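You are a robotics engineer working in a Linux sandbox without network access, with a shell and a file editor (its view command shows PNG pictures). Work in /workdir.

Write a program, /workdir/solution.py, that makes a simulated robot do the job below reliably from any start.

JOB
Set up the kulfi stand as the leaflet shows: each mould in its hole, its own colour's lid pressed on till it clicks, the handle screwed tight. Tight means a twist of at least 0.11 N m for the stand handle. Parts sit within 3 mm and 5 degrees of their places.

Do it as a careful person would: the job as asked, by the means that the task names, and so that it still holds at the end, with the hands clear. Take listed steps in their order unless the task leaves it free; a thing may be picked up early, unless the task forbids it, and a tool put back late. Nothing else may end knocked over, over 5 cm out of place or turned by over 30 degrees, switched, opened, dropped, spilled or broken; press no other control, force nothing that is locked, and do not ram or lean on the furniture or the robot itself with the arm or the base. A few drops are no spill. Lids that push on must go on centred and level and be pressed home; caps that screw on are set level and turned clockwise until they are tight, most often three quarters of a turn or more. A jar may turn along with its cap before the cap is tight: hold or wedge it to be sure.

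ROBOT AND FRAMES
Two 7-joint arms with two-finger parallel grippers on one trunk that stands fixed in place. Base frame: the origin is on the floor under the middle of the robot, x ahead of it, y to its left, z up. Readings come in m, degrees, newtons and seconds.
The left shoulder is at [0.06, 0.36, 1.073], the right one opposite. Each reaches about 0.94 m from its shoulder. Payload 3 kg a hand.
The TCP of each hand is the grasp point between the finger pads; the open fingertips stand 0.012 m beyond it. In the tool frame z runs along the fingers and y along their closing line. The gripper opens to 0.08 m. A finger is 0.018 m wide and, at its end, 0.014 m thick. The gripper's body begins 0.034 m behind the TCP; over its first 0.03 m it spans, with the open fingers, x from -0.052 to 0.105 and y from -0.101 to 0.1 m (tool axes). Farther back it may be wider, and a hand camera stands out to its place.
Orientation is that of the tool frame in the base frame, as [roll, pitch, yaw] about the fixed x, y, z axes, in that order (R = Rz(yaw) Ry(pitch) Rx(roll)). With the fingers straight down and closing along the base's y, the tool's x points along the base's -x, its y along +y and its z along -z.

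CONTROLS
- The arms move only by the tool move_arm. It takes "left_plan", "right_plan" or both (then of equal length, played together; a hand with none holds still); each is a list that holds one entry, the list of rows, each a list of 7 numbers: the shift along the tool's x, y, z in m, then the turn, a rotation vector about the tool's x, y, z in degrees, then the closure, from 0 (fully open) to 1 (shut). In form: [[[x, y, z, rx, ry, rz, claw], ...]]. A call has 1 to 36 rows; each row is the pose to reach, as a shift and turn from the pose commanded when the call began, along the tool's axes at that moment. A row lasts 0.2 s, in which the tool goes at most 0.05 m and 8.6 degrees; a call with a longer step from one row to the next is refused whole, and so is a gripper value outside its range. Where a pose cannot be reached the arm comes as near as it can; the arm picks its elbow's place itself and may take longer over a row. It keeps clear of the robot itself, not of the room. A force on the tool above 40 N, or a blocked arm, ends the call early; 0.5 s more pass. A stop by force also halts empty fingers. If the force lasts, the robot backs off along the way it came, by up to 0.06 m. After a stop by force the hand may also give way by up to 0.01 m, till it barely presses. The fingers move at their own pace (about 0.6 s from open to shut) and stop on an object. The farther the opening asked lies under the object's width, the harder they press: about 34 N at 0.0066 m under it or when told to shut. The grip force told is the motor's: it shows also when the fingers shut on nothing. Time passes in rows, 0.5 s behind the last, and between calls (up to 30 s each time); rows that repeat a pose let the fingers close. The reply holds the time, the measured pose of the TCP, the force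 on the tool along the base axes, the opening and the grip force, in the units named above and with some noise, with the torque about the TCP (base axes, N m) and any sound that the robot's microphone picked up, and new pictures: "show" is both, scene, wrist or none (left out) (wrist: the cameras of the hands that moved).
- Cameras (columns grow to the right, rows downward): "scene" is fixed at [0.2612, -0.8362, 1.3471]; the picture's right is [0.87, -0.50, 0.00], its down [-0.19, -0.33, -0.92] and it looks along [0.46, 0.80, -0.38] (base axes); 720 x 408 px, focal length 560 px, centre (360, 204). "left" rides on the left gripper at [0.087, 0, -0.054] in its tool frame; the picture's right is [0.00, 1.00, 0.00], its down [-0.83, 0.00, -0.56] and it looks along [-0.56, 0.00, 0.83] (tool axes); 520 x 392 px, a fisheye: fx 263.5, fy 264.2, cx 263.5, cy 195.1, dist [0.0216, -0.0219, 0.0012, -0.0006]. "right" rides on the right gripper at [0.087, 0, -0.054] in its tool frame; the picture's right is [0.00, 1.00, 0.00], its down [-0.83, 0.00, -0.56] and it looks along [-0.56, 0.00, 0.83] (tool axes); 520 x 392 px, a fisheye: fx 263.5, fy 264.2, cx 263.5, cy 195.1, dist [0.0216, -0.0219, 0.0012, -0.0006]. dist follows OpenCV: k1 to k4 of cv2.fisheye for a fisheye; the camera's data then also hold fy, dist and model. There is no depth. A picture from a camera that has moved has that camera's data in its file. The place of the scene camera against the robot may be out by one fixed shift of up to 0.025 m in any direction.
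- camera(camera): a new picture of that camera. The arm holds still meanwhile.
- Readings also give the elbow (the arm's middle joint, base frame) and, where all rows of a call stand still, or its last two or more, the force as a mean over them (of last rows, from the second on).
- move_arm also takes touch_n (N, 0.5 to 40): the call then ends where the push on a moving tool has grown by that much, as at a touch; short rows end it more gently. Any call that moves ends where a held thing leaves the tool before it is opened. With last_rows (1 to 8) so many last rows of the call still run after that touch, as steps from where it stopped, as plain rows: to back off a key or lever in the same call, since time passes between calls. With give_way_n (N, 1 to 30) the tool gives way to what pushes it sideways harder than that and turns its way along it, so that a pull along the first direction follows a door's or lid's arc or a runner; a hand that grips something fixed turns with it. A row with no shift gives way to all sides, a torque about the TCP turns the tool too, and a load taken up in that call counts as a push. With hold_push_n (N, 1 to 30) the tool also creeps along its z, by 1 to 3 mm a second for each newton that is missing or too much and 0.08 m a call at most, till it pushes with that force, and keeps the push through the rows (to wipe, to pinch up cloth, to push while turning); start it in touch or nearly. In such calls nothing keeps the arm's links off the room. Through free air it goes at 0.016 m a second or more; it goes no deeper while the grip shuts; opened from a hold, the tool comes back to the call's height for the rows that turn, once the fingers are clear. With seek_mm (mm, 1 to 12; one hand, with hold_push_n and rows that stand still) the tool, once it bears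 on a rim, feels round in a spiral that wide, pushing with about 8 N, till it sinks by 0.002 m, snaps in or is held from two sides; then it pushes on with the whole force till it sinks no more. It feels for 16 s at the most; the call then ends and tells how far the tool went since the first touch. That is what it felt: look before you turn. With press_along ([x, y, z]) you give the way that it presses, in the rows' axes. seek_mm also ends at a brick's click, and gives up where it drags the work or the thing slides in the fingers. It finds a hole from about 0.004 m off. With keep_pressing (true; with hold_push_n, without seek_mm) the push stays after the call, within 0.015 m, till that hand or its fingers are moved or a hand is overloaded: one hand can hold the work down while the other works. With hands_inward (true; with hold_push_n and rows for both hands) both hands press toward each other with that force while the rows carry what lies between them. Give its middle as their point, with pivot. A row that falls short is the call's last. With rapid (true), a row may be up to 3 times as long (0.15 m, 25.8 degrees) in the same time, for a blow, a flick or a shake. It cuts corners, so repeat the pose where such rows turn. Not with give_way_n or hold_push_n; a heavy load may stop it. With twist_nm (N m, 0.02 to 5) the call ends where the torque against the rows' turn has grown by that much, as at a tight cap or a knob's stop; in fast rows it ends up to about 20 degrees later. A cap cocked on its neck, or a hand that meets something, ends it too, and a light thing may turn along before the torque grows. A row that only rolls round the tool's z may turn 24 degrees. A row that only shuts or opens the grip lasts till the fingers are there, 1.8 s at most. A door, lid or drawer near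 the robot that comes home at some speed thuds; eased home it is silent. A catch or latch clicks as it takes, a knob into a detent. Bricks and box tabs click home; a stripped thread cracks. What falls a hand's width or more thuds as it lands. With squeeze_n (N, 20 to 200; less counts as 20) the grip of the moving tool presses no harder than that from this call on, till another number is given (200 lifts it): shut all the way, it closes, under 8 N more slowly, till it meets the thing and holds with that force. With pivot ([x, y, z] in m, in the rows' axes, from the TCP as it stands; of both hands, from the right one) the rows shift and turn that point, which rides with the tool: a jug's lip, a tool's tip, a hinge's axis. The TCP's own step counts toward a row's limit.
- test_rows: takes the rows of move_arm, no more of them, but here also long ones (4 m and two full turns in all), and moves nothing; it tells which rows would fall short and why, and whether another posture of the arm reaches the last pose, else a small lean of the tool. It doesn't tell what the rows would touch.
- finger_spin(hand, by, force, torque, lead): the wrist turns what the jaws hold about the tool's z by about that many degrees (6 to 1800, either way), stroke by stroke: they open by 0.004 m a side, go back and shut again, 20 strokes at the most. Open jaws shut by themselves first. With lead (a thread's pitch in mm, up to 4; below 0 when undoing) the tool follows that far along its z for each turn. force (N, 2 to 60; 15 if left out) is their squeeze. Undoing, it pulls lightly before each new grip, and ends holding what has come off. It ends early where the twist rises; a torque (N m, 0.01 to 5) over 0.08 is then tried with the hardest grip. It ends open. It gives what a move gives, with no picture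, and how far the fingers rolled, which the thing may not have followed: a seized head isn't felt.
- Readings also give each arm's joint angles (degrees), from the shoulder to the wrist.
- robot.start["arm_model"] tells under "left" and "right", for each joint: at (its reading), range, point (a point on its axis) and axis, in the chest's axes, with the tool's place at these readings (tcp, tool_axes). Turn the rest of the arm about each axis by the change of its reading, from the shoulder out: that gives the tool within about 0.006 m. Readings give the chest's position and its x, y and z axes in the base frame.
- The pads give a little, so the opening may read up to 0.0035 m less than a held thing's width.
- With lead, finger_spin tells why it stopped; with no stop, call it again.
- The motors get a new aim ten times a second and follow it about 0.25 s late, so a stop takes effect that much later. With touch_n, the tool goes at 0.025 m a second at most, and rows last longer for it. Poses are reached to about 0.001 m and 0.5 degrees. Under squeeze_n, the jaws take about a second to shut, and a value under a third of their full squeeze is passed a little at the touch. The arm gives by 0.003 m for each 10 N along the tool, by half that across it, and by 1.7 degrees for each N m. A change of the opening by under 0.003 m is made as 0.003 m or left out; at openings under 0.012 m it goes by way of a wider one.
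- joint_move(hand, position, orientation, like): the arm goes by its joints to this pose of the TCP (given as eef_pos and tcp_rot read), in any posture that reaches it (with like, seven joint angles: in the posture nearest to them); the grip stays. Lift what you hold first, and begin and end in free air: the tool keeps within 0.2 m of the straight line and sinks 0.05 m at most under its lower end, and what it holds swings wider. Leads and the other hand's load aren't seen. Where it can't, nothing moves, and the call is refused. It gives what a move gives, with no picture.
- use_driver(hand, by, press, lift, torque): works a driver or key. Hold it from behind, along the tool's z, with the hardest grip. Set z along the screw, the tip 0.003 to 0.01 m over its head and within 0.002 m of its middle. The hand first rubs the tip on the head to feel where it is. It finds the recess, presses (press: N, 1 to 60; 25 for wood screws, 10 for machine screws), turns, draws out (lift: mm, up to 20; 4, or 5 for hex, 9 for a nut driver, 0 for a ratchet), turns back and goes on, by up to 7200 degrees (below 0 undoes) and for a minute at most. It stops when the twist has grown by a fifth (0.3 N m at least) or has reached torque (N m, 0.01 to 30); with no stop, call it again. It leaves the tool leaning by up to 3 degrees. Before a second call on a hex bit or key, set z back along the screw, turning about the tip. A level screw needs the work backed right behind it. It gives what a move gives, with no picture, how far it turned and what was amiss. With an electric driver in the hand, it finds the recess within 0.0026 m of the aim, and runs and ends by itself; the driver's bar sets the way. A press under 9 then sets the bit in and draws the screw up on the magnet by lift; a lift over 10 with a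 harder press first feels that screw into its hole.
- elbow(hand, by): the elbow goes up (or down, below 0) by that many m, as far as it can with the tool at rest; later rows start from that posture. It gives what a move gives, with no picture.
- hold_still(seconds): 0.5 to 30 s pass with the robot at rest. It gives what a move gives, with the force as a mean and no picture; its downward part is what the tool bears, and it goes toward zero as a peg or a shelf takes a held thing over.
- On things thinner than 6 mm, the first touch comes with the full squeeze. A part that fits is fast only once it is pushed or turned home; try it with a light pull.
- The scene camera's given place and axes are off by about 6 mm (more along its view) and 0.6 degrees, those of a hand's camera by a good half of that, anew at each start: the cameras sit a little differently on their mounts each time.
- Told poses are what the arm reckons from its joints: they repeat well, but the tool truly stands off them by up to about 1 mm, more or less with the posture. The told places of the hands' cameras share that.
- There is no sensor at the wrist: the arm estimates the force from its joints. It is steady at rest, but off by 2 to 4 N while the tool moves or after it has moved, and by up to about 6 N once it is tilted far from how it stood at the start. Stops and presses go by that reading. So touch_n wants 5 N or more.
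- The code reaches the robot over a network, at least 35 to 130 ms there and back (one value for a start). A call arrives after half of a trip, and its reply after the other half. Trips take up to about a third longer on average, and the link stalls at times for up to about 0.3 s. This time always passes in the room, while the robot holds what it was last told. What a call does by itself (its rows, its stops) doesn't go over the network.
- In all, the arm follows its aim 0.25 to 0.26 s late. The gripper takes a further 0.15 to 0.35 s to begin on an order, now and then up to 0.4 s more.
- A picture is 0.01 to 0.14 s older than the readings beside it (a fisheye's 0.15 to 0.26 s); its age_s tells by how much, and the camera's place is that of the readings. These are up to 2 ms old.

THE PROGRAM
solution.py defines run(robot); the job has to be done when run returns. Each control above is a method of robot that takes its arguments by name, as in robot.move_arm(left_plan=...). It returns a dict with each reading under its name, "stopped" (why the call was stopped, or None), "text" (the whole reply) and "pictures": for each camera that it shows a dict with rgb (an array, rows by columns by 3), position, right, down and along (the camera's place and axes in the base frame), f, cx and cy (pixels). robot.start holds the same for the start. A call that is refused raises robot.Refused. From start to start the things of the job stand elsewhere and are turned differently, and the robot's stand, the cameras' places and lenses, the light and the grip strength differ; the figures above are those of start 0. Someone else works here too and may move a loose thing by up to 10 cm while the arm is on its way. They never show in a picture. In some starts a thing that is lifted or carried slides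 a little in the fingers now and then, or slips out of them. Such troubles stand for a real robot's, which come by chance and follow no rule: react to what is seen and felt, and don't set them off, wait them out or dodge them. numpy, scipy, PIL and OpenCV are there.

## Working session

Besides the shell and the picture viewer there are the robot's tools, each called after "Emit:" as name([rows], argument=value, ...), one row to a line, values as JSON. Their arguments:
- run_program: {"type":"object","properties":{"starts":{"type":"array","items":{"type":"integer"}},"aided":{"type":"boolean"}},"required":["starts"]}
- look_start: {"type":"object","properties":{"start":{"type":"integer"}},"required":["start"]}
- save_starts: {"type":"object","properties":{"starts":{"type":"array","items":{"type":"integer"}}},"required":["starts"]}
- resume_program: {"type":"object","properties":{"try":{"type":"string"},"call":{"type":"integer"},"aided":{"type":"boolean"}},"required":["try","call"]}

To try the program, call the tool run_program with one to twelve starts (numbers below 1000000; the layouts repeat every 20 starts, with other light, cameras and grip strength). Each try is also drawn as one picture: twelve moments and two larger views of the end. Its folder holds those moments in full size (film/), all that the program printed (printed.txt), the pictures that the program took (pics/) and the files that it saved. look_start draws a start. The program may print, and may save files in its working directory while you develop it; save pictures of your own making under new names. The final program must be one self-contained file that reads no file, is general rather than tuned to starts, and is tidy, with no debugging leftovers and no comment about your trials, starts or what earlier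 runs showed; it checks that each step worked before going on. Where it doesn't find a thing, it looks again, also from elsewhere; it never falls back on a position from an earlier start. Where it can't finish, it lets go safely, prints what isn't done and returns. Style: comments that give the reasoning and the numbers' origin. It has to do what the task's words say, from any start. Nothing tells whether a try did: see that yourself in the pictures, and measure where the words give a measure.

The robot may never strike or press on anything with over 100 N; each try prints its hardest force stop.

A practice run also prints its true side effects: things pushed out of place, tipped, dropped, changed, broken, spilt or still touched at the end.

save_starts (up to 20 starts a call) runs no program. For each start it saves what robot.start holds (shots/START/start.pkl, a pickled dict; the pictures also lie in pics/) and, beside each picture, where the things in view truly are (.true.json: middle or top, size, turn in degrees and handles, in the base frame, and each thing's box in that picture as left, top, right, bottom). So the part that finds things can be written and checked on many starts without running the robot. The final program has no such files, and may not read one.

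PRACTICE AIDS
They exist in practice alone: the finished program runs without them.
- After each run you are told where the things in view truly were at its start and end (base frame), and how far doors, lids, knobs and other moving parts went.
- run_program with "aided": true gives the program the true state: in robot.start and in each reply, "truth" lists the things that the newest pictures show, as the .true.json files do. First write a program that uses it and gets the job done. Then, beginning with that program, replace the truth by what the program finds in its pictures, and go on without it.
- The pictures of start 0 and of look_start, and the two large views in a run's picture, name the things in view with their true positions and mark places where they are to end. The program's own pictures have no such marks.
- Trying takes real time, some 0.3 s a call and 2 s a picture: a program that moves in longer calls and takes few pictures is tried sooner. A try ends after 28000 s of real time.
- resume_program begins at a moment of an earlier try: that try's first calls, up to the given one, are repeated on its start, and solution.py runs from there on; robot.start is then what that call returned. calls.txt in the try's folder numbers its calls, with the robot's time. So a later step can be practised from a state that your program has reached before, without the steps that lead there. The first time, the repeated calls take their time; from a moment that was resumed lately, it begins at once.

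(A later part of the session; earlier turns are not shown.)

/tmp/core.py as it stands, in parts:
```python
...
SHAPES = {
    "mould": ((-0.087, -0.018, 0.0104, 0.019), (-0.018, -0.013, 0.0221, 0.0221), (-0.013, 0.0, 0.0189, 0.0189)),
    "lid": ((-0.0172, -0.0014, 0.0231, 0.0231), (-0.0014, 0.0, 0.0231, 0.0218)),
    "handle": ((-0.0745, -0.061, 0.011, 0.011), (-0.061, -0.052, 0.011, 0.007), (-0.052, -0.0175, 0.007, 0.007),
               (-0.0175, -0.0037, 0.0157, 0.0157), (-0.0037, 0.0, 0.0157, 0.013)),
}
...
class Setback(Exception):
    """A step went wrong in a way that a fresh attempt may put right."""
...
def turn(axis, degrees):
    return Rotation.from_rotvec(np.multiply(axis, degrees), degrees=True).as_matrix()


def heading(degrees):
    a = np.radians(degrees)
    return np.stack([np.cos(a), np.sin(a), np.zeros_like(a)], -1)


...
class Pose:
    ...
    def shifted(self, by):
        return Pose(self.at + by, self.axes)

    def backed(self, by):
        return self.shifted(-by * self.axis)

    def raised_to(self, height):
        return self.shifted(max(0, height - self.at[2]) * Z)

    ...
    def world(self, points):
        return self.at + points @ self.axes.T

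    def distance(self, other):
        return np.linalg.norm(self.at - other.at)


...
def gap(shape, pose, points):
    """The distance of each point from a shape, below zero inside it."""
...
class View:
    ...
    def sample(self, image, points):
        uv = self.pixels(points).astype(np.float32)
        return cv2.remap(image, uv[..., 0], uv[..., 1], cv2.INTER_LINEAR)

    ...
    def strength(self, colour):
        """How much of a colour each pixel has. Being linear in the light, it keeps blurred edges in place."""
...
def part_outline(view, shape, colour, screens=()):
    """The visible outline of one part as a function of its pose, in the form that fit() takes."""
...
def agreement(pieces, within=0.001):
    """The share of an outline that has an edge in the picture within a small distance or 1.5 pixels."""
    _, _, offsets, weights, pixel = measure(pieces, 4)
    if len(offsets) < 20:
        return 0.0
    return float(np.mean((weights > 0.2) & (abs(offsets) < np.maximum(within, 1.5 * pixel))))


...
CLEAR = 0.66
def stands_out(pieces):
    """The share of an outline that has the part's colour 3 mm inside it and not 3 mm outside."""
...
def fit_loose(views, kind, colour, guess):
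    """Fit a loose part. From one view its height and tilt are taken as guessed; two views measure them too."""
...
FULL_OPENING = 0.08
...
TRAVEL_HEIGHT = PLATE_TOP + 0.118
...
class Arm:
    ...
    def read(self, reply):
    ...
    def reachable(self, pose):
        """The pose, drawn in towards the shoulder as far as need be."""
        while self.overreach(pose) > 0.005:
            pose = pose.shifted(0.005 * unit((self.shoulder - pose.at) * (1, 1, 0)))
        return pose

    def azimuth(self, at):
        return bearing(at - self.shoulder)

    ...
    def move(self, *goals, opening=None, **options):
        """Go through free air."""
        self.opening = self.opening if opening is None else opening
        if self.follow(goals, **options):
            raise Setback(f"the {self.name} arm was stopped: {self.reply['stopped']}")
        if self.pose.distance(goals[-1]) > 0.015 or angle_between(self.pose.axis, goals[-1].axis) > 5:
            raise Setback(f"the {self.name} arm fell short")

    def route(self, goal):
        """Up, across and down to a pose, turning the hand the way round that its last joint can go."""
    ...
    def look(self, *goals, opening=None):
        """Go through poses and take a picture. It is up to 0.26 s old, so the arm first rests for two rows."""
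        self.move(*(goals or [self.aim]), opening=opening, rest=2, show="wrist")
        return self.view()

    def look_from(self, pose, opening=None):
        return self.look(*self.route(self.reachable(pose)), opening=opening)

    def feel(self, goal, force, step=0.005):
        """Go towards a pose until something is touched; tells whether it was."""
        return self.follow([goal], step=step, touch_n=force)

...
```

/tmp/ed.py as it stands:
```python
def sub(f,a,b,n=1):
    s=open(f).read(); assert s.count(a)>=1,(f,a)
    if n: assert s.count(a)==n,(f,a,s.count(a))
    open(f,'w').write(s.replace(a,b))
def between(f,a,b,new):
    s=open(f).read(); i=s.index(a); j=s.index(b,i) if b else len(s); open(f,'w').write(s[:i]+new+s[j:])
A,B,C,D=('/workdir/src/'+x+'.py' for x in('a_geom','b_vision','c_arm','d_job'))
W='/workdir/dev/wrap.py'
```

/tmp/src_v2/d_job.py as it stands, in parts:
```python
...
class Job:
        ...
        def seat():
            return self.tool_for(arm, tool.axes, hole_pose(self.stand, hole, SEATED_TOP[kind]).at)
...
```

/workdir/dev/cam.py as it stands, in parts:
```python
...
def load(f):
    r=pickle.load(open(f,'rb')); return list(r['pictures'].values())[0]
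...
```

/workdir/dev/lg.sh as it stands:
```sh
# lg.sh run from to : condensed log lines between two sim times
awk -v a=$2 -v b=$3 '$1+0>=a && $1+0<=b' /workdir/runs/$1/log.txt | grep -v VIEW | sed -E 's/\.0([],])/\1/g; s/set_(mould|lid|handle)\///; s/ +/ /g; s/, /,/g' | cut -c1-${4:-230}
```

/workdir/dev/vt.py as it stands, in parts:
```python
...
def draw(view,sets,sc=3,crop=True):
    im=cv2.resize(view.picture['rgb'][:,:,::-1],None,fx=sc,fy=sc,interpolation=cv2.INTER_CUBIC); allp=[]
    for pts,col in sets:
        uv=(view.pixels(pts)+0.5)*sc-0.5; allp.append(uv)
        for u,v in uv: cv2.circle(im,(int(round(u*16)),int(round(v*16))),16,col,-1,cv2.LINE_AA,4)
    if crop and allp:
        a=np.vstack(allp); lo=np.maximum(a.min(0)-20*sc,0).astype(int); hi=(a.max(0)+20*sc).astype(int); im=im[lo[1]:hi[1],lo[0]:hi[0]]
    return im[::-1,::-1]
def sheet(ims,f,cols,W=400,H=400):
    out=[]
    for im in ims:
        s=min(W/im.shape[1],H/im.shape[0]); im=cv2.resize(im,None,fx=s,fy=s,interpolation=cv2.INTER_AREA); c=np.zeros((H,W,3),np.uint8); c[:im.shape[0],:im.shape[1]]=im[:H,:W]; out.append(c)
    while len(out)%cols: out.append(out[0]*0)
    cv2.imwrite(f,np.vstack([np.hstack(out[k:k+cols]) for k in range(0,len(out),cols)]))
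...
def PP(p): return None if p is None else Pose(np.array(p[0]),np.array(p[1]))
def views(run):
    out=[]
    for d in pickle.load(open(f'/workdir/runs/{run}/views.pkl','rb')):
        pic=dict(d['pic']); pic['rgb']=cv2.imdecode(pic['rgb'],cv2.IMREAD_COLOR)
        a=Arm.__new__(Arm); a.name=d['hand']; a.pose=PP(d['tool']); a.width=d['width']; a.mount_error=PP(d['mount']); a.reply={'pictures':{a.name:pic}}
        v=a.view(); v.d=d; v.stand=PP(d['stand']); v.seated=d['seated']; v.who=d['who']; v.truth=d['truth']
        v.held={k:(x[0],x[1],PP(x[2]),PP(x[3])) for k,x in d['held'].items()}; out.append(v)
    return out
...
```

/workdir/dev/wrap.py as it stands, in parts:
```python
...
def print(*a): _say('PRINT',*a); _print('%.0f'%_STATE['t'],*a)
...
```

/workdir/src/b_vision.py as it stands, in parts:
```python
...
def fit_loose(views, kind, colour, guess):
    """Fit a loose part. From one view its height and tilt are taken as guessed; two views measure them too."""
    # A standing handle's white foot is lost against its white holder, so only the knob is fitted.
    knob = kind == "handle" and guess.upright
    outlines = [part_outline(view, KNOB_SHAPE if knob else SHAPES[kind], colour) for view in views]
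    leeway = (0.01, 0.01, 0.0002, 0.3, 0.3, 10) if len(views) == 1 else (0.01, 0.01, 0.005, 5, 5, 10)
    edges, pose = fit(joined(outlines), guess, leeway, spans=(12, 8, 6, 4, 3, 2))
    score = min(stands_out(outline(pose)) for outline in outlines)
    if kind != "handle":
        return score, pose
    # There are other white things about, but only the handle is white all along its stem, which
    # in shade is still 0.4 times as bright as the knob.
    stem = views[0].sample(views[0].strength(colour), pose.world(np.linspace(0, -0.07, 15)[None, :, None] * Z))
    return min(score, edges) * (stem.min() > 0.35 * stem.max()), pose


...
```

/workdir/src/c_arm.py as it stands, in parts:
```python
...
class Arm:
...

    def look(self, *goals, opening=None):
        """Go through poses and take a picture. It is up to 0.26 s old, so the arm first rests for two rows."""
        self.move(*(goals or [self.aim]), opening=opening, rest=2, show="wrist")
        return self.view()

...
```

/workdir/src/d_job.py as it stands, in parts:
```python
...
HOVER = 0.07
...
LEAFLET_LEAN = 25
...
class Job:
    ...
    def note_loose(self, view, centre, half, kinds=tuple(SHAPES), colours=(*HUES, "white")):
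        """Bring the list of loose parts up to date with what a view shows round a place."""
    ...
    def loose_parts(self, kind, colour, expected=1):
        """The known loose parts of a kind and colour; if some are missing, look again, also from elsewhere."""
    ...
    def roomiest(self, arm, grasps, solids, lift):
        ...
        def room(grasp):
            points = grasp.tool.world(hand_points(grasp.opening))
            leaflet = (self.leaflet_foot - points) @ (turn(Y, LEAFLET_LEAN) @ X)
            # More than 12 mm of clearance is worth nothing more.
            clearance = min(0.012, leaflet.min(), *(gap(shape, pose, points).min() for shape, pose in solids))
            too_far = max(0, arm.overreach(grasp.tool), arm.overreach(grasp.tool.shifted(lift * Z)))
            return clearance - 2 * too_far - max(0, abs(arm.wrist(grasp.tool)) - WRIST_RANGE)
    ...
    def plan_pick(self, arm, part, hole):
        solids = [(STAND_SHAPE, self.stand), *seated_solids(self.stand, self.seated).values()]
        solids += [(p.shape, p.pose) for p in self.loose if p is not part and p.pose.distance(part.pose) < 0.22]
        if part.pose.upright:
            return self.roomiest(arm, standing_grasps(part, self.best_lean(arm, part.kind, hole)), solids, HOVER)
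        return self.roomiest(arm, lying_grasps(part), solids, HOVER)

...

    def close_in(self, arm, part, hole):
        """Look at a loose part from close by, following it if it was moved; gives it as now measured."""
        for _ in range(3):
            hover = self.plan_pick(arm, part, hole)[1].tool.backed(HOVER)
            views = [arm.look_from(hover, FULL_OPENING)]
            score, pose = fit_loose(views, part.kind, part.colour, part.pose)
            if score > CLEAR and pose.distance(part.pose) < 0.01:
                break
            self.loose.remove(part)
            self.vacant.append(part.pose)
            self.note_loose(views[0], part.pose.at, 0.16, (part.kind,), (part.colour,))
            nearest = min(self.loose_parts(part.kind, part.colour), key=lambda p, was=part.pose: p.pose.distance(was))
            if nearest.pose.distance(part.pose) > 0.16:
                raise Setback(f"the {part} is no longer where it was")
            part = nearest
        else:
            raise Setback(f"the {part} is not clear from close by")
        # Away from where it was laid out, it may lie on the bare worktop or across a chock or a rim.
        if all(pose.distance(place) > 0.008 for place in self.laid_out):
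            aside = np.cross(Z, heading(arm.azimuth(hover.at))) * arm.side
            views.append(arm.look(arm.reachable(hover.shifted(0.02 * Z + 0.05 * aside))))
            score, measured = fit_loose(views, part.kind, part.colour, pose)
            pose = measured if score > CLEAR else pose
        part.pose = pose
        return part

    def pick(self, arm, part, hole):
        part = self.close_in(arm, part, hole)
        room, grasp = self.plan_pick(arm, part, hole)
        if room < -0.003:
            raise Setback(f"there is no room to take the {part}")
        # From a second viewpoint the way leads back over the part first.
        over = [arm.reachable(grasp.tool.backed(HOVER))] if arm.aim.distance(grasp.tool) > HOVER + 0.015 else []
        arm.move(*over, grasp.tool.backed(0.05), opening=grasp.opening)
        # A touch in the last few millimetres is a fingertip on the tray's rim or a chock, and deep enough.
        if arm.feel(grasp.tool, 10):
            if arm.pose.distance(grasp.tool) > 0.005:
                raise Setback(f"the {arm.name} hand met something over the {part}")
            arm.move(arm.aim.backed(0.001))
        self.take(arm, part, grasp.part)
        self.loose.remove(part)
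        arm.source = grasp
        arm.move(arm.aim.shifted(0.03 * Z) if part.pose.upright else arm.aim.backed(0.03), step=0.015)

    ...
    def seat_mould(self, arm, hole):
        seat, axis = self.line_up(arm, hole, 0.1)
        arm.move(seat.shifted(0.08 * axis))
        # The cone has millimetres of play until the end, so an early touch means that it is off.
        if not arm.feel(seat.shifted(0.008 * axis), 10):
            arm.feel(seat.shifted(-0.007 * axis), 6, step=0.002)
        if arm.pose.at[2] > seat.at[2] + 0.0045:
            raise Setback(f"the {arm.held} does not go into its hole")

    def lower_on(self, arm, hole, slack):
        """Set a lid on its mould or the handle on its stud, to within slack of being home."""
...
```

View /workdir/runs/013_start213/film.png

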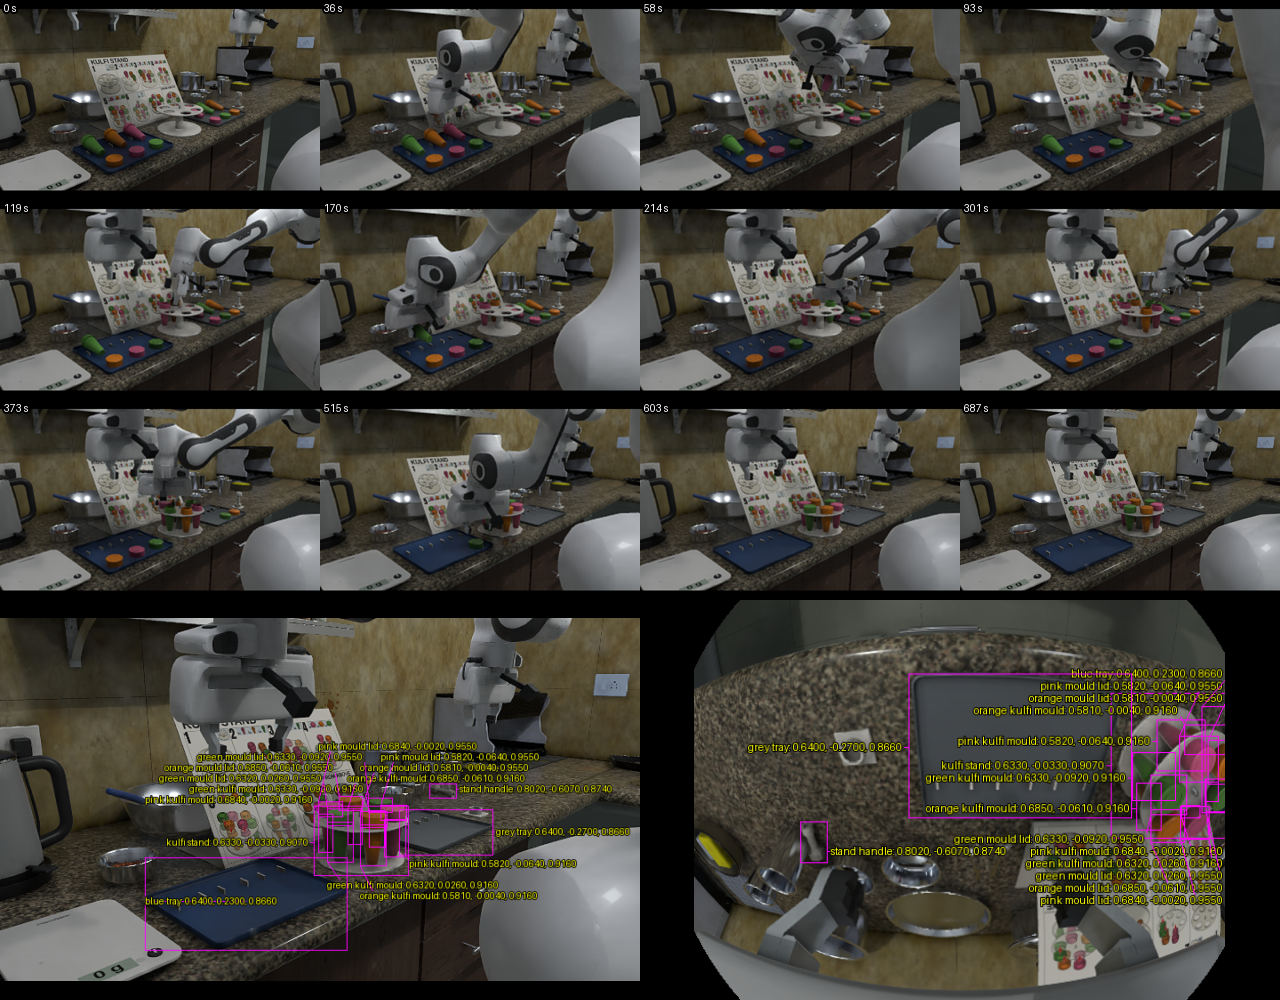

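```bash
cd /workdir; python3 - <<'E'
import json,glob
for s in range(0,20):
    T={}
    for f in glob.glob(f'shots/{s}/pics/*.true.json'):
        d=json.load(open(f)); d=d if isinstance(d,list) else d.get('things',d)
        for t in d: T[t['name']]=t
    if s==0: print(list(T)); print([ (k,v.get('size')) for k,v in T.items()])
    st=T['kulfi stand']['centre']
    print(s,[round(x,3) for x in st[:2]],[(k,[round(a-b,3) for a,b in zip(v['centre'],st)][:2]) for k,v in T.items() if 'leaf' in k or 'tray' in k or 'handle' in k])
E
cat dev/lay.py
```

```text
['kulfi stand', 'green kulfi mould', 'orange kulfi mould', 'pink kulfi mould', 'green mould lid', 'orange mould lid', 'pink mould lid', 'stand handle', 'grey tray', 'blue tray']
[('kulfi stand', [0.178, 0.178, 0.094]), ('green kulfi mould', [0.046, 0.046, 0.088]), ('orange kulfi mould', [0.046, 0.046, 0.088]), ('pink kulfi mould', [0.046, 0.046, 0.088]), ('green mould lid', [0.046, 0.046, 0.018]), ('orange mould lid', [0.046, 0.046, 0.018]), ('pink mould lid', [0.046, 0.046, 0.018]), ('stand handle', [0.032, 0.032, 0.075]), ('grey tray', [0.25, 0.205, 0.013]), ('blue tray', [0.25, 0.205, 0.013])]
0 [0.744, -0.002] [('stand handle', [0.02, -0.473]), ('grey tray', [-0.014, -0.272]), ('blue tray', [-0.004, 0.232])]
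1 [0.741, 0.087] [('stand handle', [-0.027, -0.441]), ('grey tray', [-0.001, -0.257]), ('blue tray', [-0.001, 0.243])]
2 [0.62, -0.008] [('stand handle', [0.03, -0.433]), ('grey tray', [0.014, -0.253]), ('blue tray', [0.02, 0.238])]
3 [0.682, -0.05] [('stand handle', [0.003, -0.477]), ('grey tray', [0.008, -0.27]), ('blue tray', [0.008, 0.23])]
4 [0.69, 0.033] [('stand handle', [-0.002, -0.436]), ('blue tray', [-0.013, 0.251]), ('grey tray', [-0.003, -0.243])]
5 [0.624, 0.044] [('stand handle', [0.016, -0.476]), ('grey tray', [0.016, -0.264]), ('blue tray', [0.016, 0.236])]
6 [0.681, -0.074] [('stand handle', [0.015, -0.424]), ('blue tray', [0.006, 0.242])]
7 [0.745, 0.03] [('stand handle', [-0.026, -0.407]), ('blue tray', [-0.015, 0.241])]
8 [0.695, 0.03] [('stand handle', [0.022, -0.444]), ('blue tray', [-0.019, 0.243])]
9 [0.627, -0.005] [('stand handle', [0.04, -0.467]), ('blue tray', [0.008, 0.241]), ('grey tray', [0.005, -0.25])]
10 [0.682, -0.085] [('stand handle', [0.036, -0.428]), ('grey tray', [-0.001, -0.244]), ('blue tray', [0.008, 0.265])]
11 [0.679, -0.062] [('stand handle', [-0.013, -0.46]), ('blue tray', [-0.004, 0.248]), ('grey tray', [0.011, -0.258])]
12 [0.597, -0.02] [('stand handle', [0.032, -0.435]), ('grey tray', [0.043, -0.25]), ('handle holder', [0.032, -0.435])]
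13 [0.636, -0.032] [('stand handle', [-0.008, -0.446]), ('grey tray', [0.004, -0.238]), ('blue tray', [0.004, 0.262])]
14 [0.645, 0.08] [('stand handle', [0.02, -0.424]), ('grey tray', [-0.008, -0.239]), ('handle holder', [0.02, -0.424])]
15 [0.63, -0.021] [('stand handle', [0.043, -0.46]), ('blue tray', [-0.004, 0.237]), ('grey tray', [0.008, -0.26])]
16 [0.699, -0.136] [('stand handle', [-0.005, -0.429]), ('grey tray', [-0.026, -0.239])]
17 [0.633, 0.074] [('stand handle', [-0.028, -0.435]), ('grey tray', [0.004, -0.257]), ('blue tray', [0.0, 0.261])]
18 [0.623, -0.121] [('stand handle', [0.004, -0.451]), ('grey tray', [0.017, -0.249]), ('blue tray', [0.012, 0.259])]
19 [0.633, 0.081] [('stand handle', [0.004, -0.453]), ('blue tray', [-0.007, 0.259]), ('grey tray', [-0.005, -0.263])]
def layout(k):
    T={}
    for c in ('scene','left','right'):
        for t in json.load(open(f'/workdir/shots/{k}/pics/000_{c}.true.json'))['things']: T[(t['name'],tuple(t.get('centre',[0])))]=t
    return list(T.values())
```

```bash
cd /workdir; for r in 207 216; do echo == $r; grep -E "twist_handle" runs/013_start$r/log.txt | grep -E "twist_nm|\{'hold_push_n': 13\}|twist_handle 2  " | sed -E 's/.*twist_handle ([0-9]+) (\{[^}]*\})? .* w ([0-9.]+) F .* T ([-0-9.]+) q \[.*, ([-0-9.]+)\](.{0,30}).*/\1 \2 w\3 T\4 q7=\5\6/' | tail -22; grep STAND runs/013_start$r/log.txt | tail -3; done
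```

```text
== 207
12 {'hold_push_n': 13, 'twist_nm': 0.25} w0.0304 T-0.03 q7=-155.0
2  w0.0504 T-0.04 q7=-155.0
3 {'hold_push_n': 13} w0.0304 T-0.15 q7=73.0
6 {'hold_push_n': 13, 'twist_nm': 0.25} w0.0304 T-0.16 q7=45.0
2  w0.0504 T-0.16 q7=45.0
2  w0.0504 T-0.09 q7=74.0
3 {'hold_push_n': 13} w0.0304 T-0.13 q7=74.0
6 {'hold_push_n': 13, 'twist_nm': 0.25} w0.0304 T-0.15 q7=45.0
2  w0.0504 T-0.15 q7=45.0
2  w0.0504 T-0.19 q7=74.0
3 {'hold_push_n': 13} w0.0304 T-0.22 q7=73.0
6 {'hold_push_n': 13, 'twist_nm': 0.25} w0.0304 T-0.04 q7=45.0
2  w0.0504 T-0.05 q7=45.0
2  w0.0504 T-0.28 q7=74.0
3 {'hold_push_n': 13} w0.0304 T-0.2 q7=73.0
6 {'hold_push_n': 13, 'twist_nm': 0.25} w0.0304 T-0.13 q7=45.0
2  w0.0504 T-0.28 q7=45.0
2  w0.0504 T-0.13 q7=74.0
3 {'hold_push_n': 13} w0.0304 T-0.09 q7=73.0
6 {'hold_push_n': 13, 'twist_nm': 0.25} w0.0304 T-0.17 q7=69.0 stopped in row 3 (left hand):
6 {'hold_push_n': 13} w0.0304 T0.36 q7=64.0
2  w0.0502 T-0.07 q7=64.0
 577.3 #268 STAND q 0.92 moved 1.4 err [0.8, 0.4, -0.0] tilt 0.0/0 yaw 29.0
 582.2 #270 STAND q 0.89 moved 1.6 err [1.5, -0.4, -0.0] tilt 0.0/0 yaw 29.6
 688.1 #337 STAND q 0.91 moved 6.5 err [0.1, -0.3, -0.0] tilt 0.0/0 yaw 25.0
== 216
12 {'hold_push_n': 13, 'twist_nm': 0.25} w0.0308 T0.03 q7=74.0
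2  w0.0499 T0.02 q7=74.0
3 {'hold_push_n': 13} w0.0308 T0.16 q7=-155.0
6 {'hold_push_n': 13, 'twist_nm': 0.25} w0.0308 T0.08 q7=-126.0
2  w0.0499 T0.04 q7=-126.0
2  w0.0499 T0.11 q7=-156.0
3 {'hold_push_n': 13} w0.0308 T0.12 q7=-155.0
6 {'hold_push_n': 13, 'twist_nm': 0.25} w0.0308 T0.21 q7=-127.0
2  w0.0499 T0.2 q7=-127.0
2  w0.0499 T0.01 q7=-156.0
3 {'hold_push_n': 13} w0.0308 T0.01 q7=-155.0
6 {'hold_push_n': 13, 'twist_nm': 0.25} w0.0308 T0.1 q7=-126.0
2  w0.0499 T0.11 q7=-126.0
2  w0.0499 T0.14 q7=-156.0
3 {'hold_push_n': 13} w0.0308 T0.13 q7=-155.0
6 {'hold_push_n': 13, 'twist_nm': 0.25} w0.0308 T0.19 q7=-127.0
2  w0.0499 T0.01 q7=-127.0
2  w0.0499 T0.24 q7=-155.0
3 {'hold_push_n': 13} w0.0308 T0.05 q7=-155.0
6 {'hold_push_n': 13, 'twist_nm': 0.25} w0.0308 T0.01 q7=-153.0 stopped in row 2 (right hand)
6 {'hold_push_n': 13} w0.0311 T0.52 q7=-148.0
2  w0.0499 T0.12 q7=-148.0
 585.4 #259 STAND q 0.91 moved 2.2 err [1.4, -0.3, -0.0] tilt 0.0/0 yaw 24.4
 590.5 #261 STAND q 0.94 moved 1.5 err [1.0, -0.4, -0.0] tilt 0.0/0 yaw 25.5
 699.9 #328 STAND q 0.87 moved 4.9 err [-0.7, 0.4, -0.0] tilt 0.0/0 yaw 23.1
```

```bash
cd /workdir; cat > /tmp/tw.py <<'E'
import re,sys,glob
for f in sorted(glob.glob('runs/01[2-9]_*/log.txt')) if len(sys.argv)<2 else sys.argv[1:]:
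    L=[l for l in open(f) if re.search(r' [lr] tighten',l) and ' T ' in l]
    rows=[]
    for i,l in enumerate(L):
        if 'twist_nm' in l:
            T=lambda l:float(re.search(r' T (\S+)',l).group(1)); W=lambda l:float(re.search(r' w (\S+)',l).group(1))
            seq=[T(L[i-1]),T(l)]; j=i+1
            while j<len(L) and W(L[j])<0.04: seq.append(T(L[j])); j+=1
            if j<len(L): seq.append(T(L[j]))
            rows.append(('S' if 'stopped in' in l else '-',seq))
    print(f.split('/')[1],' '.join('%s%+.2f/%+.2f'%(s,q[-3]-q[-1],q[-2]-q[-1]) for s,q in rows))
E
python3 /tmp/tw.py; sh dev/lg.sh 013_start207 675 690 330
```

```text
012_start103 --0.02/+0.02 --0.01/-0.02 --0.04/-0.04 --0.04/-0.04 -+0.16/+0.14 S+0.29/+0.22
012_start104 --0.04/-0.02 --0.04/-0.03 S+0.01/+0.00 S+0.03/+0.02 -+0.02/+0.02 S+0.01/+0.00 S+0.19/+0.18 S+0.32/+0.29
012_start106 --0.02/-0.02 --0.03/-0.02 --0.03/-0.02 -+0.02/+0.01 S-0.01/+0.00 S+0.16/+0.14
012_start109 -+0.00/+0.02 -+0.01/+0.00 --0.03/-0.03 --0.01/-0.03 -+0.18/+0.09 S+0.11/+0.00 S+0.04/+0.03 S+0.28/+0.23 S+0.46/+0.28
012_start110 --0.01/+0.02 --0.03/-0.02 --0.02/-0.01 -+0.01/+0.01 -+0.06/+0.06 S+0.16/+0.17 S+0.44/+0.24
012_start111 --0.03/+0.00 --0.04/+0.00 --0.02/+0.00 S+0.01/+0.01 -+0.02/+0.02 S+0.20/+0.17
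012_start113 --0.03/-0.02 --0.03/-0.01 --0.03/-0.02 --0.03/-0.03 S+0.16/+0.15
012_start115 -+0.02/-0.01 -+0.02/+0.01 -+0.06/+0.03 -+0.02/+0.01 S+0.01/+0.01 S+0.18/+0.16 S+0.31/+0.25
012_start117 S+0.00/+0.01 --0.03/-0.03 -+0.03/+0.01 --0.03/-0.03 S+0.42/+0.30
012_start118 --0.01/+0.00 S-0.01/-0.01 S+0.01/+0.01 --0.01/-0.01 -+0.01/+0.03 S-0.01/-0.01 S+0.38/+0.32
012_start119 -+0.06/+0.02 --0.02/-0.01 --0.03/-0.03 -+0.00/-0.01 S+0.01/+0.01 S+0.17/+0.17
012_start127 --0.03/-0.03 --0.03/-0.03 --0.03/-0.02 -+0.02/+0.01 -+0.18/+0.14 S+0.33/+0.32
013_start200 --0.03/-0.02 -+0.02/+0.01 --0.04/+0.01 --0.04/-0.03 --0.02/-0.02 -+0.01/+0.01 -+0.00/+0.00 S+0.47/+0.36
013_start205 
013_start207 --0.03/-0.03 --0.03/-0.02 --0.02/-0.02 -+0.01/+0.01 -+0.00/+0.00 -+0.00/+0.00 -+0.01/+0.01 -+0.15/+0.16 S+0.43/+0.28
013_start213 
013_start216 --0.03/-0.01 -+0.01/+0.00 --0.04/-0.04 -+0.01/+0.00 -+0.04/+0.05 -+0.01/-0.02 --0.01/-0.01 -+0.18/+0.14 S+0.40/+0.27
013_start218 
 675.0 #327 l tighten/twist_handle 1 [742.8,30.4,1011.4] [-179.9,0.3,-161] w 0.0304 F [-2.2,1,7.9] T -0.12 q [26,44,0,62,-0,74,45] miss [0.1,0,0]
 676.8 #328 l tighten/twist_handle 2 [742.7,30.4,1011.4] [-179.9,0.3,-161] w 0.0504 F [-0.3,0.2,-0.2] T -0.28 q [26,44,0,63,-0,74,45]
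 677.8 #329 l tighten/twist_handle 2 [742.9,30.1,1007] [-180,-0.2,-130.5] w 0.0504 F [-0.6,-1.2,0.3] T -0.13 q [28,44,-4,62,4,74,74]
 678.6 #330 l tighten/twist_handle 1 [743.5,29.7,1010.5] [180,-0.2,-131.4] w 0.0504 F [-0.4,-0.3,1] T -0.12 q [28,44,-4,62,3,74,73] miss [0,0.1,-0.5]
 680.0 #331 l tighten/twist_handle 2 {'squeeze_n': 200} [743.2,29.3,1010.9] [-179.9,0.2,-131.4] w 0.0304 F [0.1,-0.1,1] T -0.08 q [29,44,-4,62,3,74,73]
 681.2 #332 l tighten/twist_handle 3 {'hold_push_n': 13} [743.2,29.3,1010.8] [-179.8,0.3,-131.4] w 0.0304 F [-1,0.6,12.6] T -0.09 q [29,44,-4,62,3,74,73]
 682.2 #333 l tighten/twist_handle 6 {'hold_push_n': 13,'twist_nm': 0.25} [743.7,29.3,1010.7] [-179.9,0.4,-135.6] w 0.0304 F [1.9,-1,1.3] T -0.17 q [28,44,-4,62,2,74,69] stopped in row 3 (left hand): the torque grew by the amount asked; the commanded pose is now the measured one
 684.0 #334 l tighten/twist_handle 6 {'hold_push_n': 13} [744,28.6,1010.4] [-179.6,0.4,-140.8] w 0.0304 F [0.1,-1,12.5] T 0.36 q [28,44,-3,62,2,73,64]
 684.8 #335 l tighten/twist_handle 1 [743.8,28.7,1010.5] [-179.6,0.4,-141] w 0.0304 F [0.2,-0.8,6.8] T 0.21 q [28,44,-3,62,2,73,64] miss [-0.2,0.1,0.1]
 686.5 #336 l tighten/twist_handle 2 [743.8,28.7,1010.4] [-179.6,0.4,-141] w 0.0502 F [-0.3,-0.1,0.9] T -0.07 q [28,44,-3,62,2,73,64]
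 688.1 #337 l tighten 5 [743.9,28.7,1080.9] [179.9,0.4,-141.5] w 0.0502 F [0.5,-0.9,0.7] T -0.06 q [27,45,-3,49,2,85,64] miss [0,0,-4.6]
 688.1 #337 STAND q 0.91 moved 6.5 err [0.1,-0.3,-0] tilt 0.0/0 yaw 25.0
 688.1 #337 SEATED None handle True q 0.91 [-0.5,0.4,0.2]
 689.2 #338 l recover/withdraw 2 [730,35.1,1130.4] [179.9,0.4,-141.5] w 0.0502 F [0.6,-0.6,-0.3] T 0.01 q [28,42,-3,48,2,90,64] miss [-0.2,0.1,-0.5]
```

```bash
cd /workdir; cat > /tmp/t11.py <<'E'
exec(open('/workdir/dev/vt.py').read())
ims=[]
for run in ('013_start218','013_start205'):
    V=views(run)
    c=[v for v in V if 'close_in' in v.who and v.d['hand']=='right' and len(v.seated)==6 and set(v.seated.values())=={'lid'}][1:4]
    for v in c:
        t=[t for t in v.truth if t['name']=='stand handle']
        hs=[PP(p[2]) for p in v.d['loose'] if p[0]=='handle']
        for h in hs:
            s,p=fit_loose([v],'handle','white',h); o=part_outline(v,SHAPES['handle'],'white')(p)
            print(run,v.who,t and (t[0]['centre'],t[0].get('tilt')),h.at,h.axis,'->',round(s,2),round(stands_out(o),2),round(agreement(o),2),p.at)
        ims.append(v.picture['rgb'][::-1,::-1,::-1])
sheet(ims,'/workdir/v/a.png',3,520,392)
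E
python3 /tmp/t11.py
```

```text
013_start218 _pk/pick/close_in ([0.624, -0.497, 0.88], 91) [ 0.63 -0.46  0.88] [-0.01  1.    0.09] -> 0.0 0.75 0.76 [ 0.63 -0.46  0.88]
013_start218 _pk/pick/close_in ([0.624, -0.497, 0.88], 91) [ 0.63 -0.46  0.88] [-0.02  1.    0.09] -> 0.0 0.55 0.69 [ 0.63 -0.46  0.88]
013_start205 _pk/pick/close_in ([0.786, -0.504, 0.874], 85) [ 0.82 -0.5   0.88] [0.96 0.26 0.09] -> 0.95 0.96 0.95 [ 0.82 -0.49  0.88]
013_start205 _pk/pick/close_in ([0.786, -0.504, 0.874], 85) [ 0.82 -0.5   0.88] [0.96 0.26 0.09] -> 0.94 0.94 0.99 [ 0.82 -0.5   0.88]
013_start205 _pk/pick/close_in ([0.786, -0.504, 0.874], 85) [ 0.82 -0.49  0.88] [0.96 0.26 0.09] -> 0.97 0.97 0.97 [ 0.82 -0.5   0.88]
```

View /workdir/v/a.png

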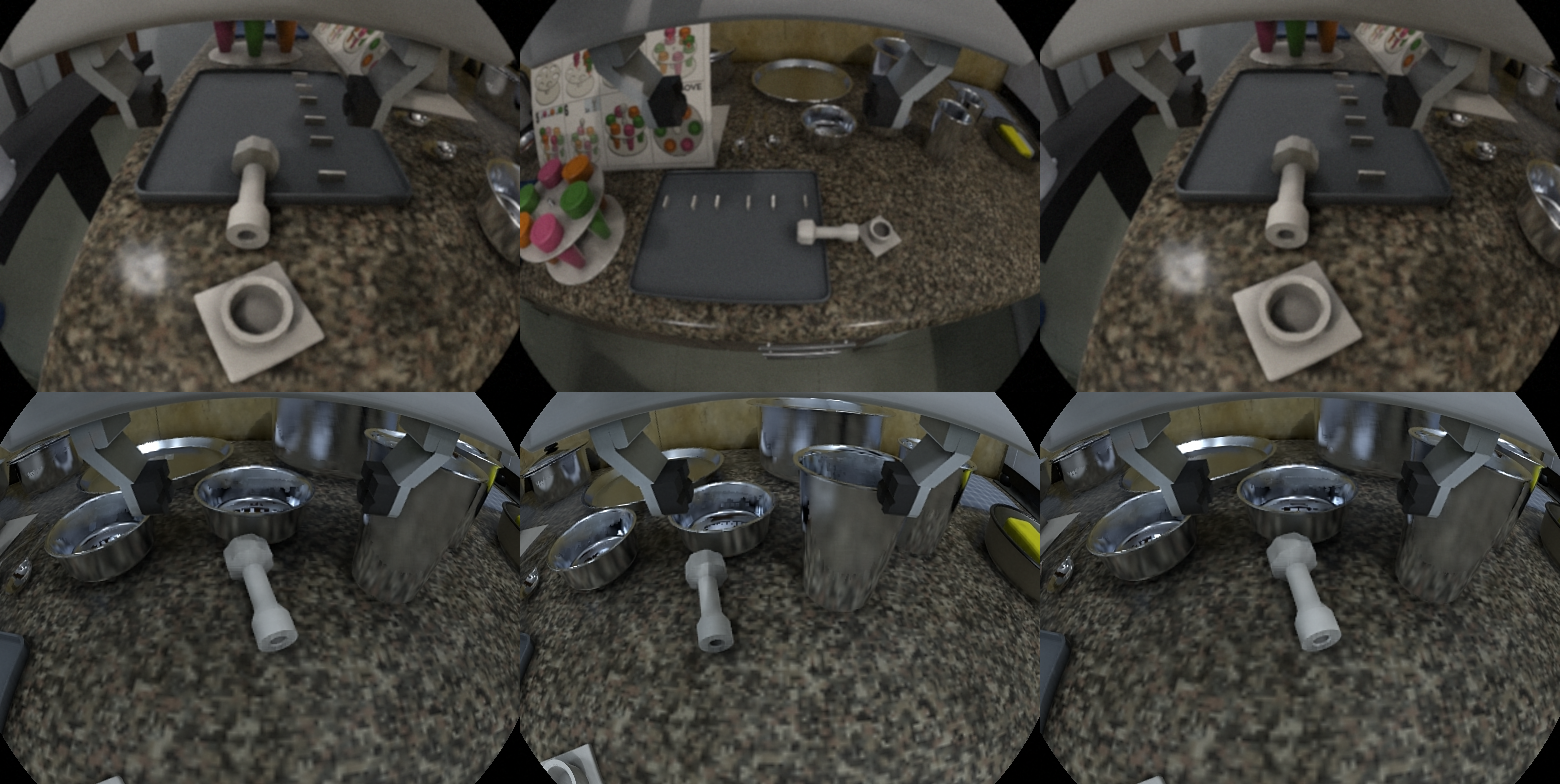

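```bash
cd /workdir; cp -r src /tmp/src_v3; cat > /tmp/e1.py <<'E'
exec(open('/tmp/ed.py').read())
sub(B,'''    # There are other white things about, but only the handle is white all along its stem, which
    # in shade is still 0.4 times as bright as the knob.
    stem = views[0].sample(views[0].strength(colour), pose.world(np.linspace(0, -0.07, 15)[None, :, None] * Z))''',
'''    # There are other white things about, but only the handle is white all along its stem, which
    # in shade is still 0.4 times as bright as the knob. The test ends short of the foot's dark socket.
    stem = views[0].sample(views[0].strength(colour), pose.world(np.linspace(0, -0.058, 15)[None, :, None] * Z))''')
sub(C,'''    def look(self, *goals, opening=None):
        """Go through poses and take a picture. It is up to 0.26 s old, so the arm first rests for two rows."""
        self.move(*(goals or [self.aim]), opening=opening, rest=2, show="wrist")''',
'''    def look(self, *goals, **options):
        """Go through poses and take a picture. It is up to 0.26 s old, so the arm first rests for two rows."""
        self.move(*(goals or [self.aim]), rest=2, show="wrist", **options)''')
sub(D,'''        # The cone has millimetres of play until the end, so an early touch means that it is off.
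        if not arm.feel(seat.shifted(0.008 * axis), 10):
            arm.feel(seat.shifted(-0.007 * axis), 6, step=0.002)
        if arm.pose.at[2] > seat.at[2] + 0.0045:
''','''        if not arm.feel(seat.shifted(0.008 * axis), 10):
            arm.feel(seat.shifted(-0.007 * axis), 6, step=0.002)
        # It lands early if it has slid down in the pads, which it can by as much as its neck is long.
        # That deep in the hole it settles by itself; any higher, it stands on something.
        if arm.pose.at[2] > seat.at[2] + 0.013:
''')
between(D,'    def close_in(self','    def pick(self','''    def measure_loose(self, arm, part, hole):
        """Look at a loose part from just over its grasp; gives the view, the fit's score and the pose."""
        hover = arm.reachable(self.plan_pick(arm, part, hole)[1].tool.backed(HOVER))
        if any(part.pose.distance(place) < 0.008 for place in self.laid_out):
            view = arm.look_from(hover, FULL_OPENING)
            return view, *fit_loose([view], part.kind, part.colour, part.pose)
        # A part that has strayed may have anything next to it, so the hand stops at a touch. It may also
        # lie on the bare worktop or across a chock or a rim, so a second view measures its height and tilt.
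        aside = np.cross(Z, heading(arm.azimuth(hover.at))) * arm.side
        arm.move(*arm.route(arm.reachable(hover.raised_to(TRAVEL_HEIGHT))), opening=FULL_OPENING)
        side_view = arm.look(arm.reachable(hover.shifted(0.02 * Z + 0.05 * aside)), touch_n=10)
        view = arm.look(hover, touch_n=10)
        rough = fit_loose([view], part.kind, part.colour, part.pose)
        fine = fit_loose([view, side_view], part.kind, part.colour, rough[1])
        return view, *(fine if fine[0] > CLEAR else rough)

    def close_in(self, arm, part, hole):
        """Measure a loose part from close by, following it if it was moved; gives it as it is now."""
        for _ in range(3):
            view, score, pose = self.measure_loose(arm, part, hole)
            if score > CLEAR and pose.distance(part.pose) < 0.012:
                part.pose = pose
                return part
            self.loose.remove(part)
            self.vacant.append(part.pose)
            # It may have been moved by up to 0.1 m; a mould reaches 0.06 m farther.
            self.note_loose(view, part.pose.at, 0.16, (part.kind,), (part.colour,))
            nearest = min(self.loose_parts(part.kind, part.colour), key=lambda p, was=part.pose: p.pose.distance(was))
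            if nearest.pose.distance(part.pose) > 0.16:
                raise Setback(f"the {part} is no longer where it was")
            part = nearest
        raise Setback(f"the {part} is not clear from close by")

''')
sub(D,'''        # From a second viewpoint the way leads back over the part first.
        over = [arm.reachable(grasp.tool.backed(HOVER))] if arm.aim.distance(grasp.tool) > HOVER + 0.015 else []
        arm.move(*over, grasp.tool.backed(0.05), opening=grasp.opening)
''','''        arm.move(grasp.tool.backed(0.05), opening=grasp.opening)
''')
sub(D,'''            leaflet = (self.leaflet_foot - points) @ (turn(Y, LEAFLET_LEAN) @ X)
            # More than 12 mm of clearance is worth nothing more.
            clearance = min(0.012, leaflet.min(), *(gap(shape, pose, points).min() for shape, pose in solids))
''','''            # The leaflet and the pots beside it count as one leaning wall, as wide as the trays.
            facing = points[abs(points[:, 1] - self.stand.at[1]) < 0.4]
            to_wall = (self.leaflet_foot - facing) @ (turn(Y, LEAFLET_LEAN) @ X)
            # Clearance beyond 12 mm is of no further use.
            clearance = min(to_wall.min(initial=0.012), *(gap(shape, pose, points).min() for shape, pose in solids))
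''')
E
python3 /tmp/e1.py; cat /tmp/t10.py; python3 /tmp/t11.py
```

```text
exec(open('/workdir/dev/vt.py').read())
import multiprocessing as mp, os
R12=[os.path.basename(r) for r in sorted(glob.glob('/workdir/runs/012_*'))]
def tr(v,kind,colour,at):
    n={'mould':'%s kulfi mould'%colour,'lid':'%s mould lid'%colour,'handle':'stand handle'}[kind]
    T=[t for t in v.truth if t['name']==n]
    return min(T,key=lambda t:np.linalg.norm(np.array(t['centre'])-at)) if T else None
MID={'mould':.044,'lid':.0085,'handle':.0375}
def one(run):
    V=views(run); out=[]
    for v in V: v.calibrated=True
    J=Job.__new__(Job); fits=[]
    g=globals(); f0=g['fit']
    def ff(*a,**k):
        r=f0(*a,**k); fits.append(r); return r
    g['fit']=ff
    for i,v in enumerate(V):
        w=v.who
        if 'survey' in w:
            hs=search_loose(v,'handle','white',v.tool.at,0.28)
            out.append(('H',v.d['hand'],[(h.upright,np.round(h.at-v.stand.at,2).tolist()) for h in hs]))
        if 'back_out_and_look' in w or (w=='tighten'):
            kind='handle' if ('handle' in w or w=='tighten') else 'lid' if 'lid' in w else 'mould'
            hole=None if kind=='handle' else [h for h in ORDER if v.seated.get(h)!=kind][0]
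            J.stand=v.stand; J.seated={k:x for k,x in v.seated.items() if k is not None}
            r=J.note_seated(v,kind,hole); out.append(('P',kind,r,fits[-1][0],1e3*(fits[-1][1].at-J.home(kind,hole).at)[2]))
            # negatives: the next hole, and a lid on the mould that has none
            J.seated={**v.seated,hole:kind}; base=dict(J.seated)
            if kind!='handle':
                tests=[(kind,h) for h in ORDER if base.get(h)!=kind][:1]+([('lid',hole)] if kind=='mould' else [('handle',None)])
                for k2,h2 in tests:
                    J.seated=dict(base); r=J.note_seated(v,k2,h2); out.append(('N',k2+('/same' if h2==hole else ''),r,fits[-1][0],1e3*(fits[-1][1].at-J.home(k2,h2).at)[2]))
    g['fit']=f0
    return out
if __name__=='__main__':
    with mp.Pool(2) as p: res=p.map(one,R12)

    import collections
    S=collections.defaultdict(list)
    for o in res:
        for x in o:
            if x[0] in 'PN': S[x[:2]].append(x[2:])
    for k,a in S.items():
        a=np.array(a,float); print(k,len(a),'true',a[:,0].sum(),'q',np.percentile(a[:,1],[0,10,50,90,100]),'d',np.percentile(a[:,2],[0,10,50,90,100]))
    for k in(('N','lid'),('N','lid/same')): print(np.array(sorted(S[k],key=lambda x:-x[1])[:8],float)[:,1:].T)
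013_start218 _pk/pick/close_in ([0.624, -0.497, 0.88], 91) [ 0.63 -0.46  0.88] [-0.01  1.    0.09] -> 0.0 0.75 0.76 [ 0.63 -0.46  0.88]
013_start218 _pk/pick/close_in ([0.624, -0.497, 0.88], 91) [ 0.63 -0.46  0.88] [-0.02  1.    0.09] -> 0.0 0.55 0.69 [ 0.63 -0.46  0.88]
013_start205 _pk/pick/close_in ([0.786, -0.504, 0.874], 85) [ 0.82 -0.5   0.88] [0.96 0.26 0.09] -> 0.95 0.96 0.95 [ 0.82 -0.49  0.88]
013_start205 _pk/pick/close_in ([0.786, -0.504, 0.874], 85) [ 0.82 -0.5   0.88] [0.96 0.26 0.09] -> 0.94 0.94 0.99 [ 0.82 -0.5   0.88]
013_start205 _pk/pick/close_in ([0.786, -0.504, 0.874], 85) [ 0.82 -0.49  0.88] [0.96 0.26 0.09] -> 0.97 0.97 0.97 [ 0.82 -0.5   0.88]
```

```bash
cd /workdir; cat > /tmp/t12.py <<'E'
exec(open('/workdir/dev/vt.py').read())
V=views('013_start218'); ims=[]
c=[v for v in V if 'close_in' in v.who and v.d['hand']=='right' and len(v.seated)==6 and set(v.seated.values())=={'lid'}][1:]
for v in c:
    for h in [PP(p[2]) for p in v.d['loose'] if p[0]=='handle']:
        s,p=fit_loose([v],'handle','white',h)
        pts=p.world(np.linspace(0,-0.07,15)[None,:,None]*Z)
        print(round(s,2),p.at*1e3,v.sample(v.strength('white'),pts).round())
        ims.append(draw(v,[(pts[0],(0,0,255)),(part_outline(v,SHAPES['handle'],'white')(p)[0][2],(0,255,0))],4))
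sheet(ims[:4],'/workdir/v/a.png',4,300,500)
E
python3 /tmp/t12.py
```

```text
0.0 [ 626.42 -456.29  879.97] [[ 66.  50.  47.  75. 102. 114. 125. 135. 138. 140. 145. 149. 148. 101.  42.]]
0.0 [ 626.58 -456.19  879.99] [[ 65.  51.  48.  69.  93. 104. 113. 127. 128. 128. 136. 134. 137.  97.  45.]]
0.0 [ 626.24 -456.09  879.98] [[ 62.  42.  42.  65.  93. 102. 110. 123. 129. 129. 134. 136. 135.  93.  39.]]
0.55 [ 626.38 -456.43  879.98] [[ 63.  52.  49.  78.  99. 110. 119. 128. 132. 132. 137. 137. 139.  96.  41.]]
0.0 [ 626.3  -456.25  879.99] [[ 58.  45.  43.  68.  88.  98. 112. 122. 121. 124. 133. 132. 130.  90.  43.]]
0.0 [ 626.2  -456.26  879.97] [[ 64.  47.  44.  66.  89.  98. 106. 118. 121. 121. 126. 127. 128.  91.  33.]]
0.0 [ 626.47 -456.08  879.99] [[ 63.  49.  47.  69.  93. 105. 111. 123. 126. 126. 132. 132. 133.  93.  41.]]
0.55 [ 626.58 -456.26  879.98] [[ 65.  51.  50.  71.  95. 106. 118. 131. 130. 134. 139. 139. 139.  94.  46.]]
0.69 [ 626.11 -456.54  879.96] [[ 64.  51.  47.  69.  93. 102. 112. 128. 129. 127. 134. 139. 139.  90.  36.]]
0.0 [ 626.3  -456.15  879.98] [[ 64.  51.  46.  68.  96. 106. 115. 128. 132. 133. 137. 141. 140.  95.  42.]]
0.0 [ 626.79 -456.14  879.98] [[ 68.  49.  46.  68.  89.  99. 109. 124. 126. 126. 133. 133. 134.  93.  36.]]
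0.0 [ 626.61 -456.03  879.99] [[ 64.  47.  45.  68.  94. 104. 114. 128. 130. 133. 136. 134. 138.  93.  40.]]
```

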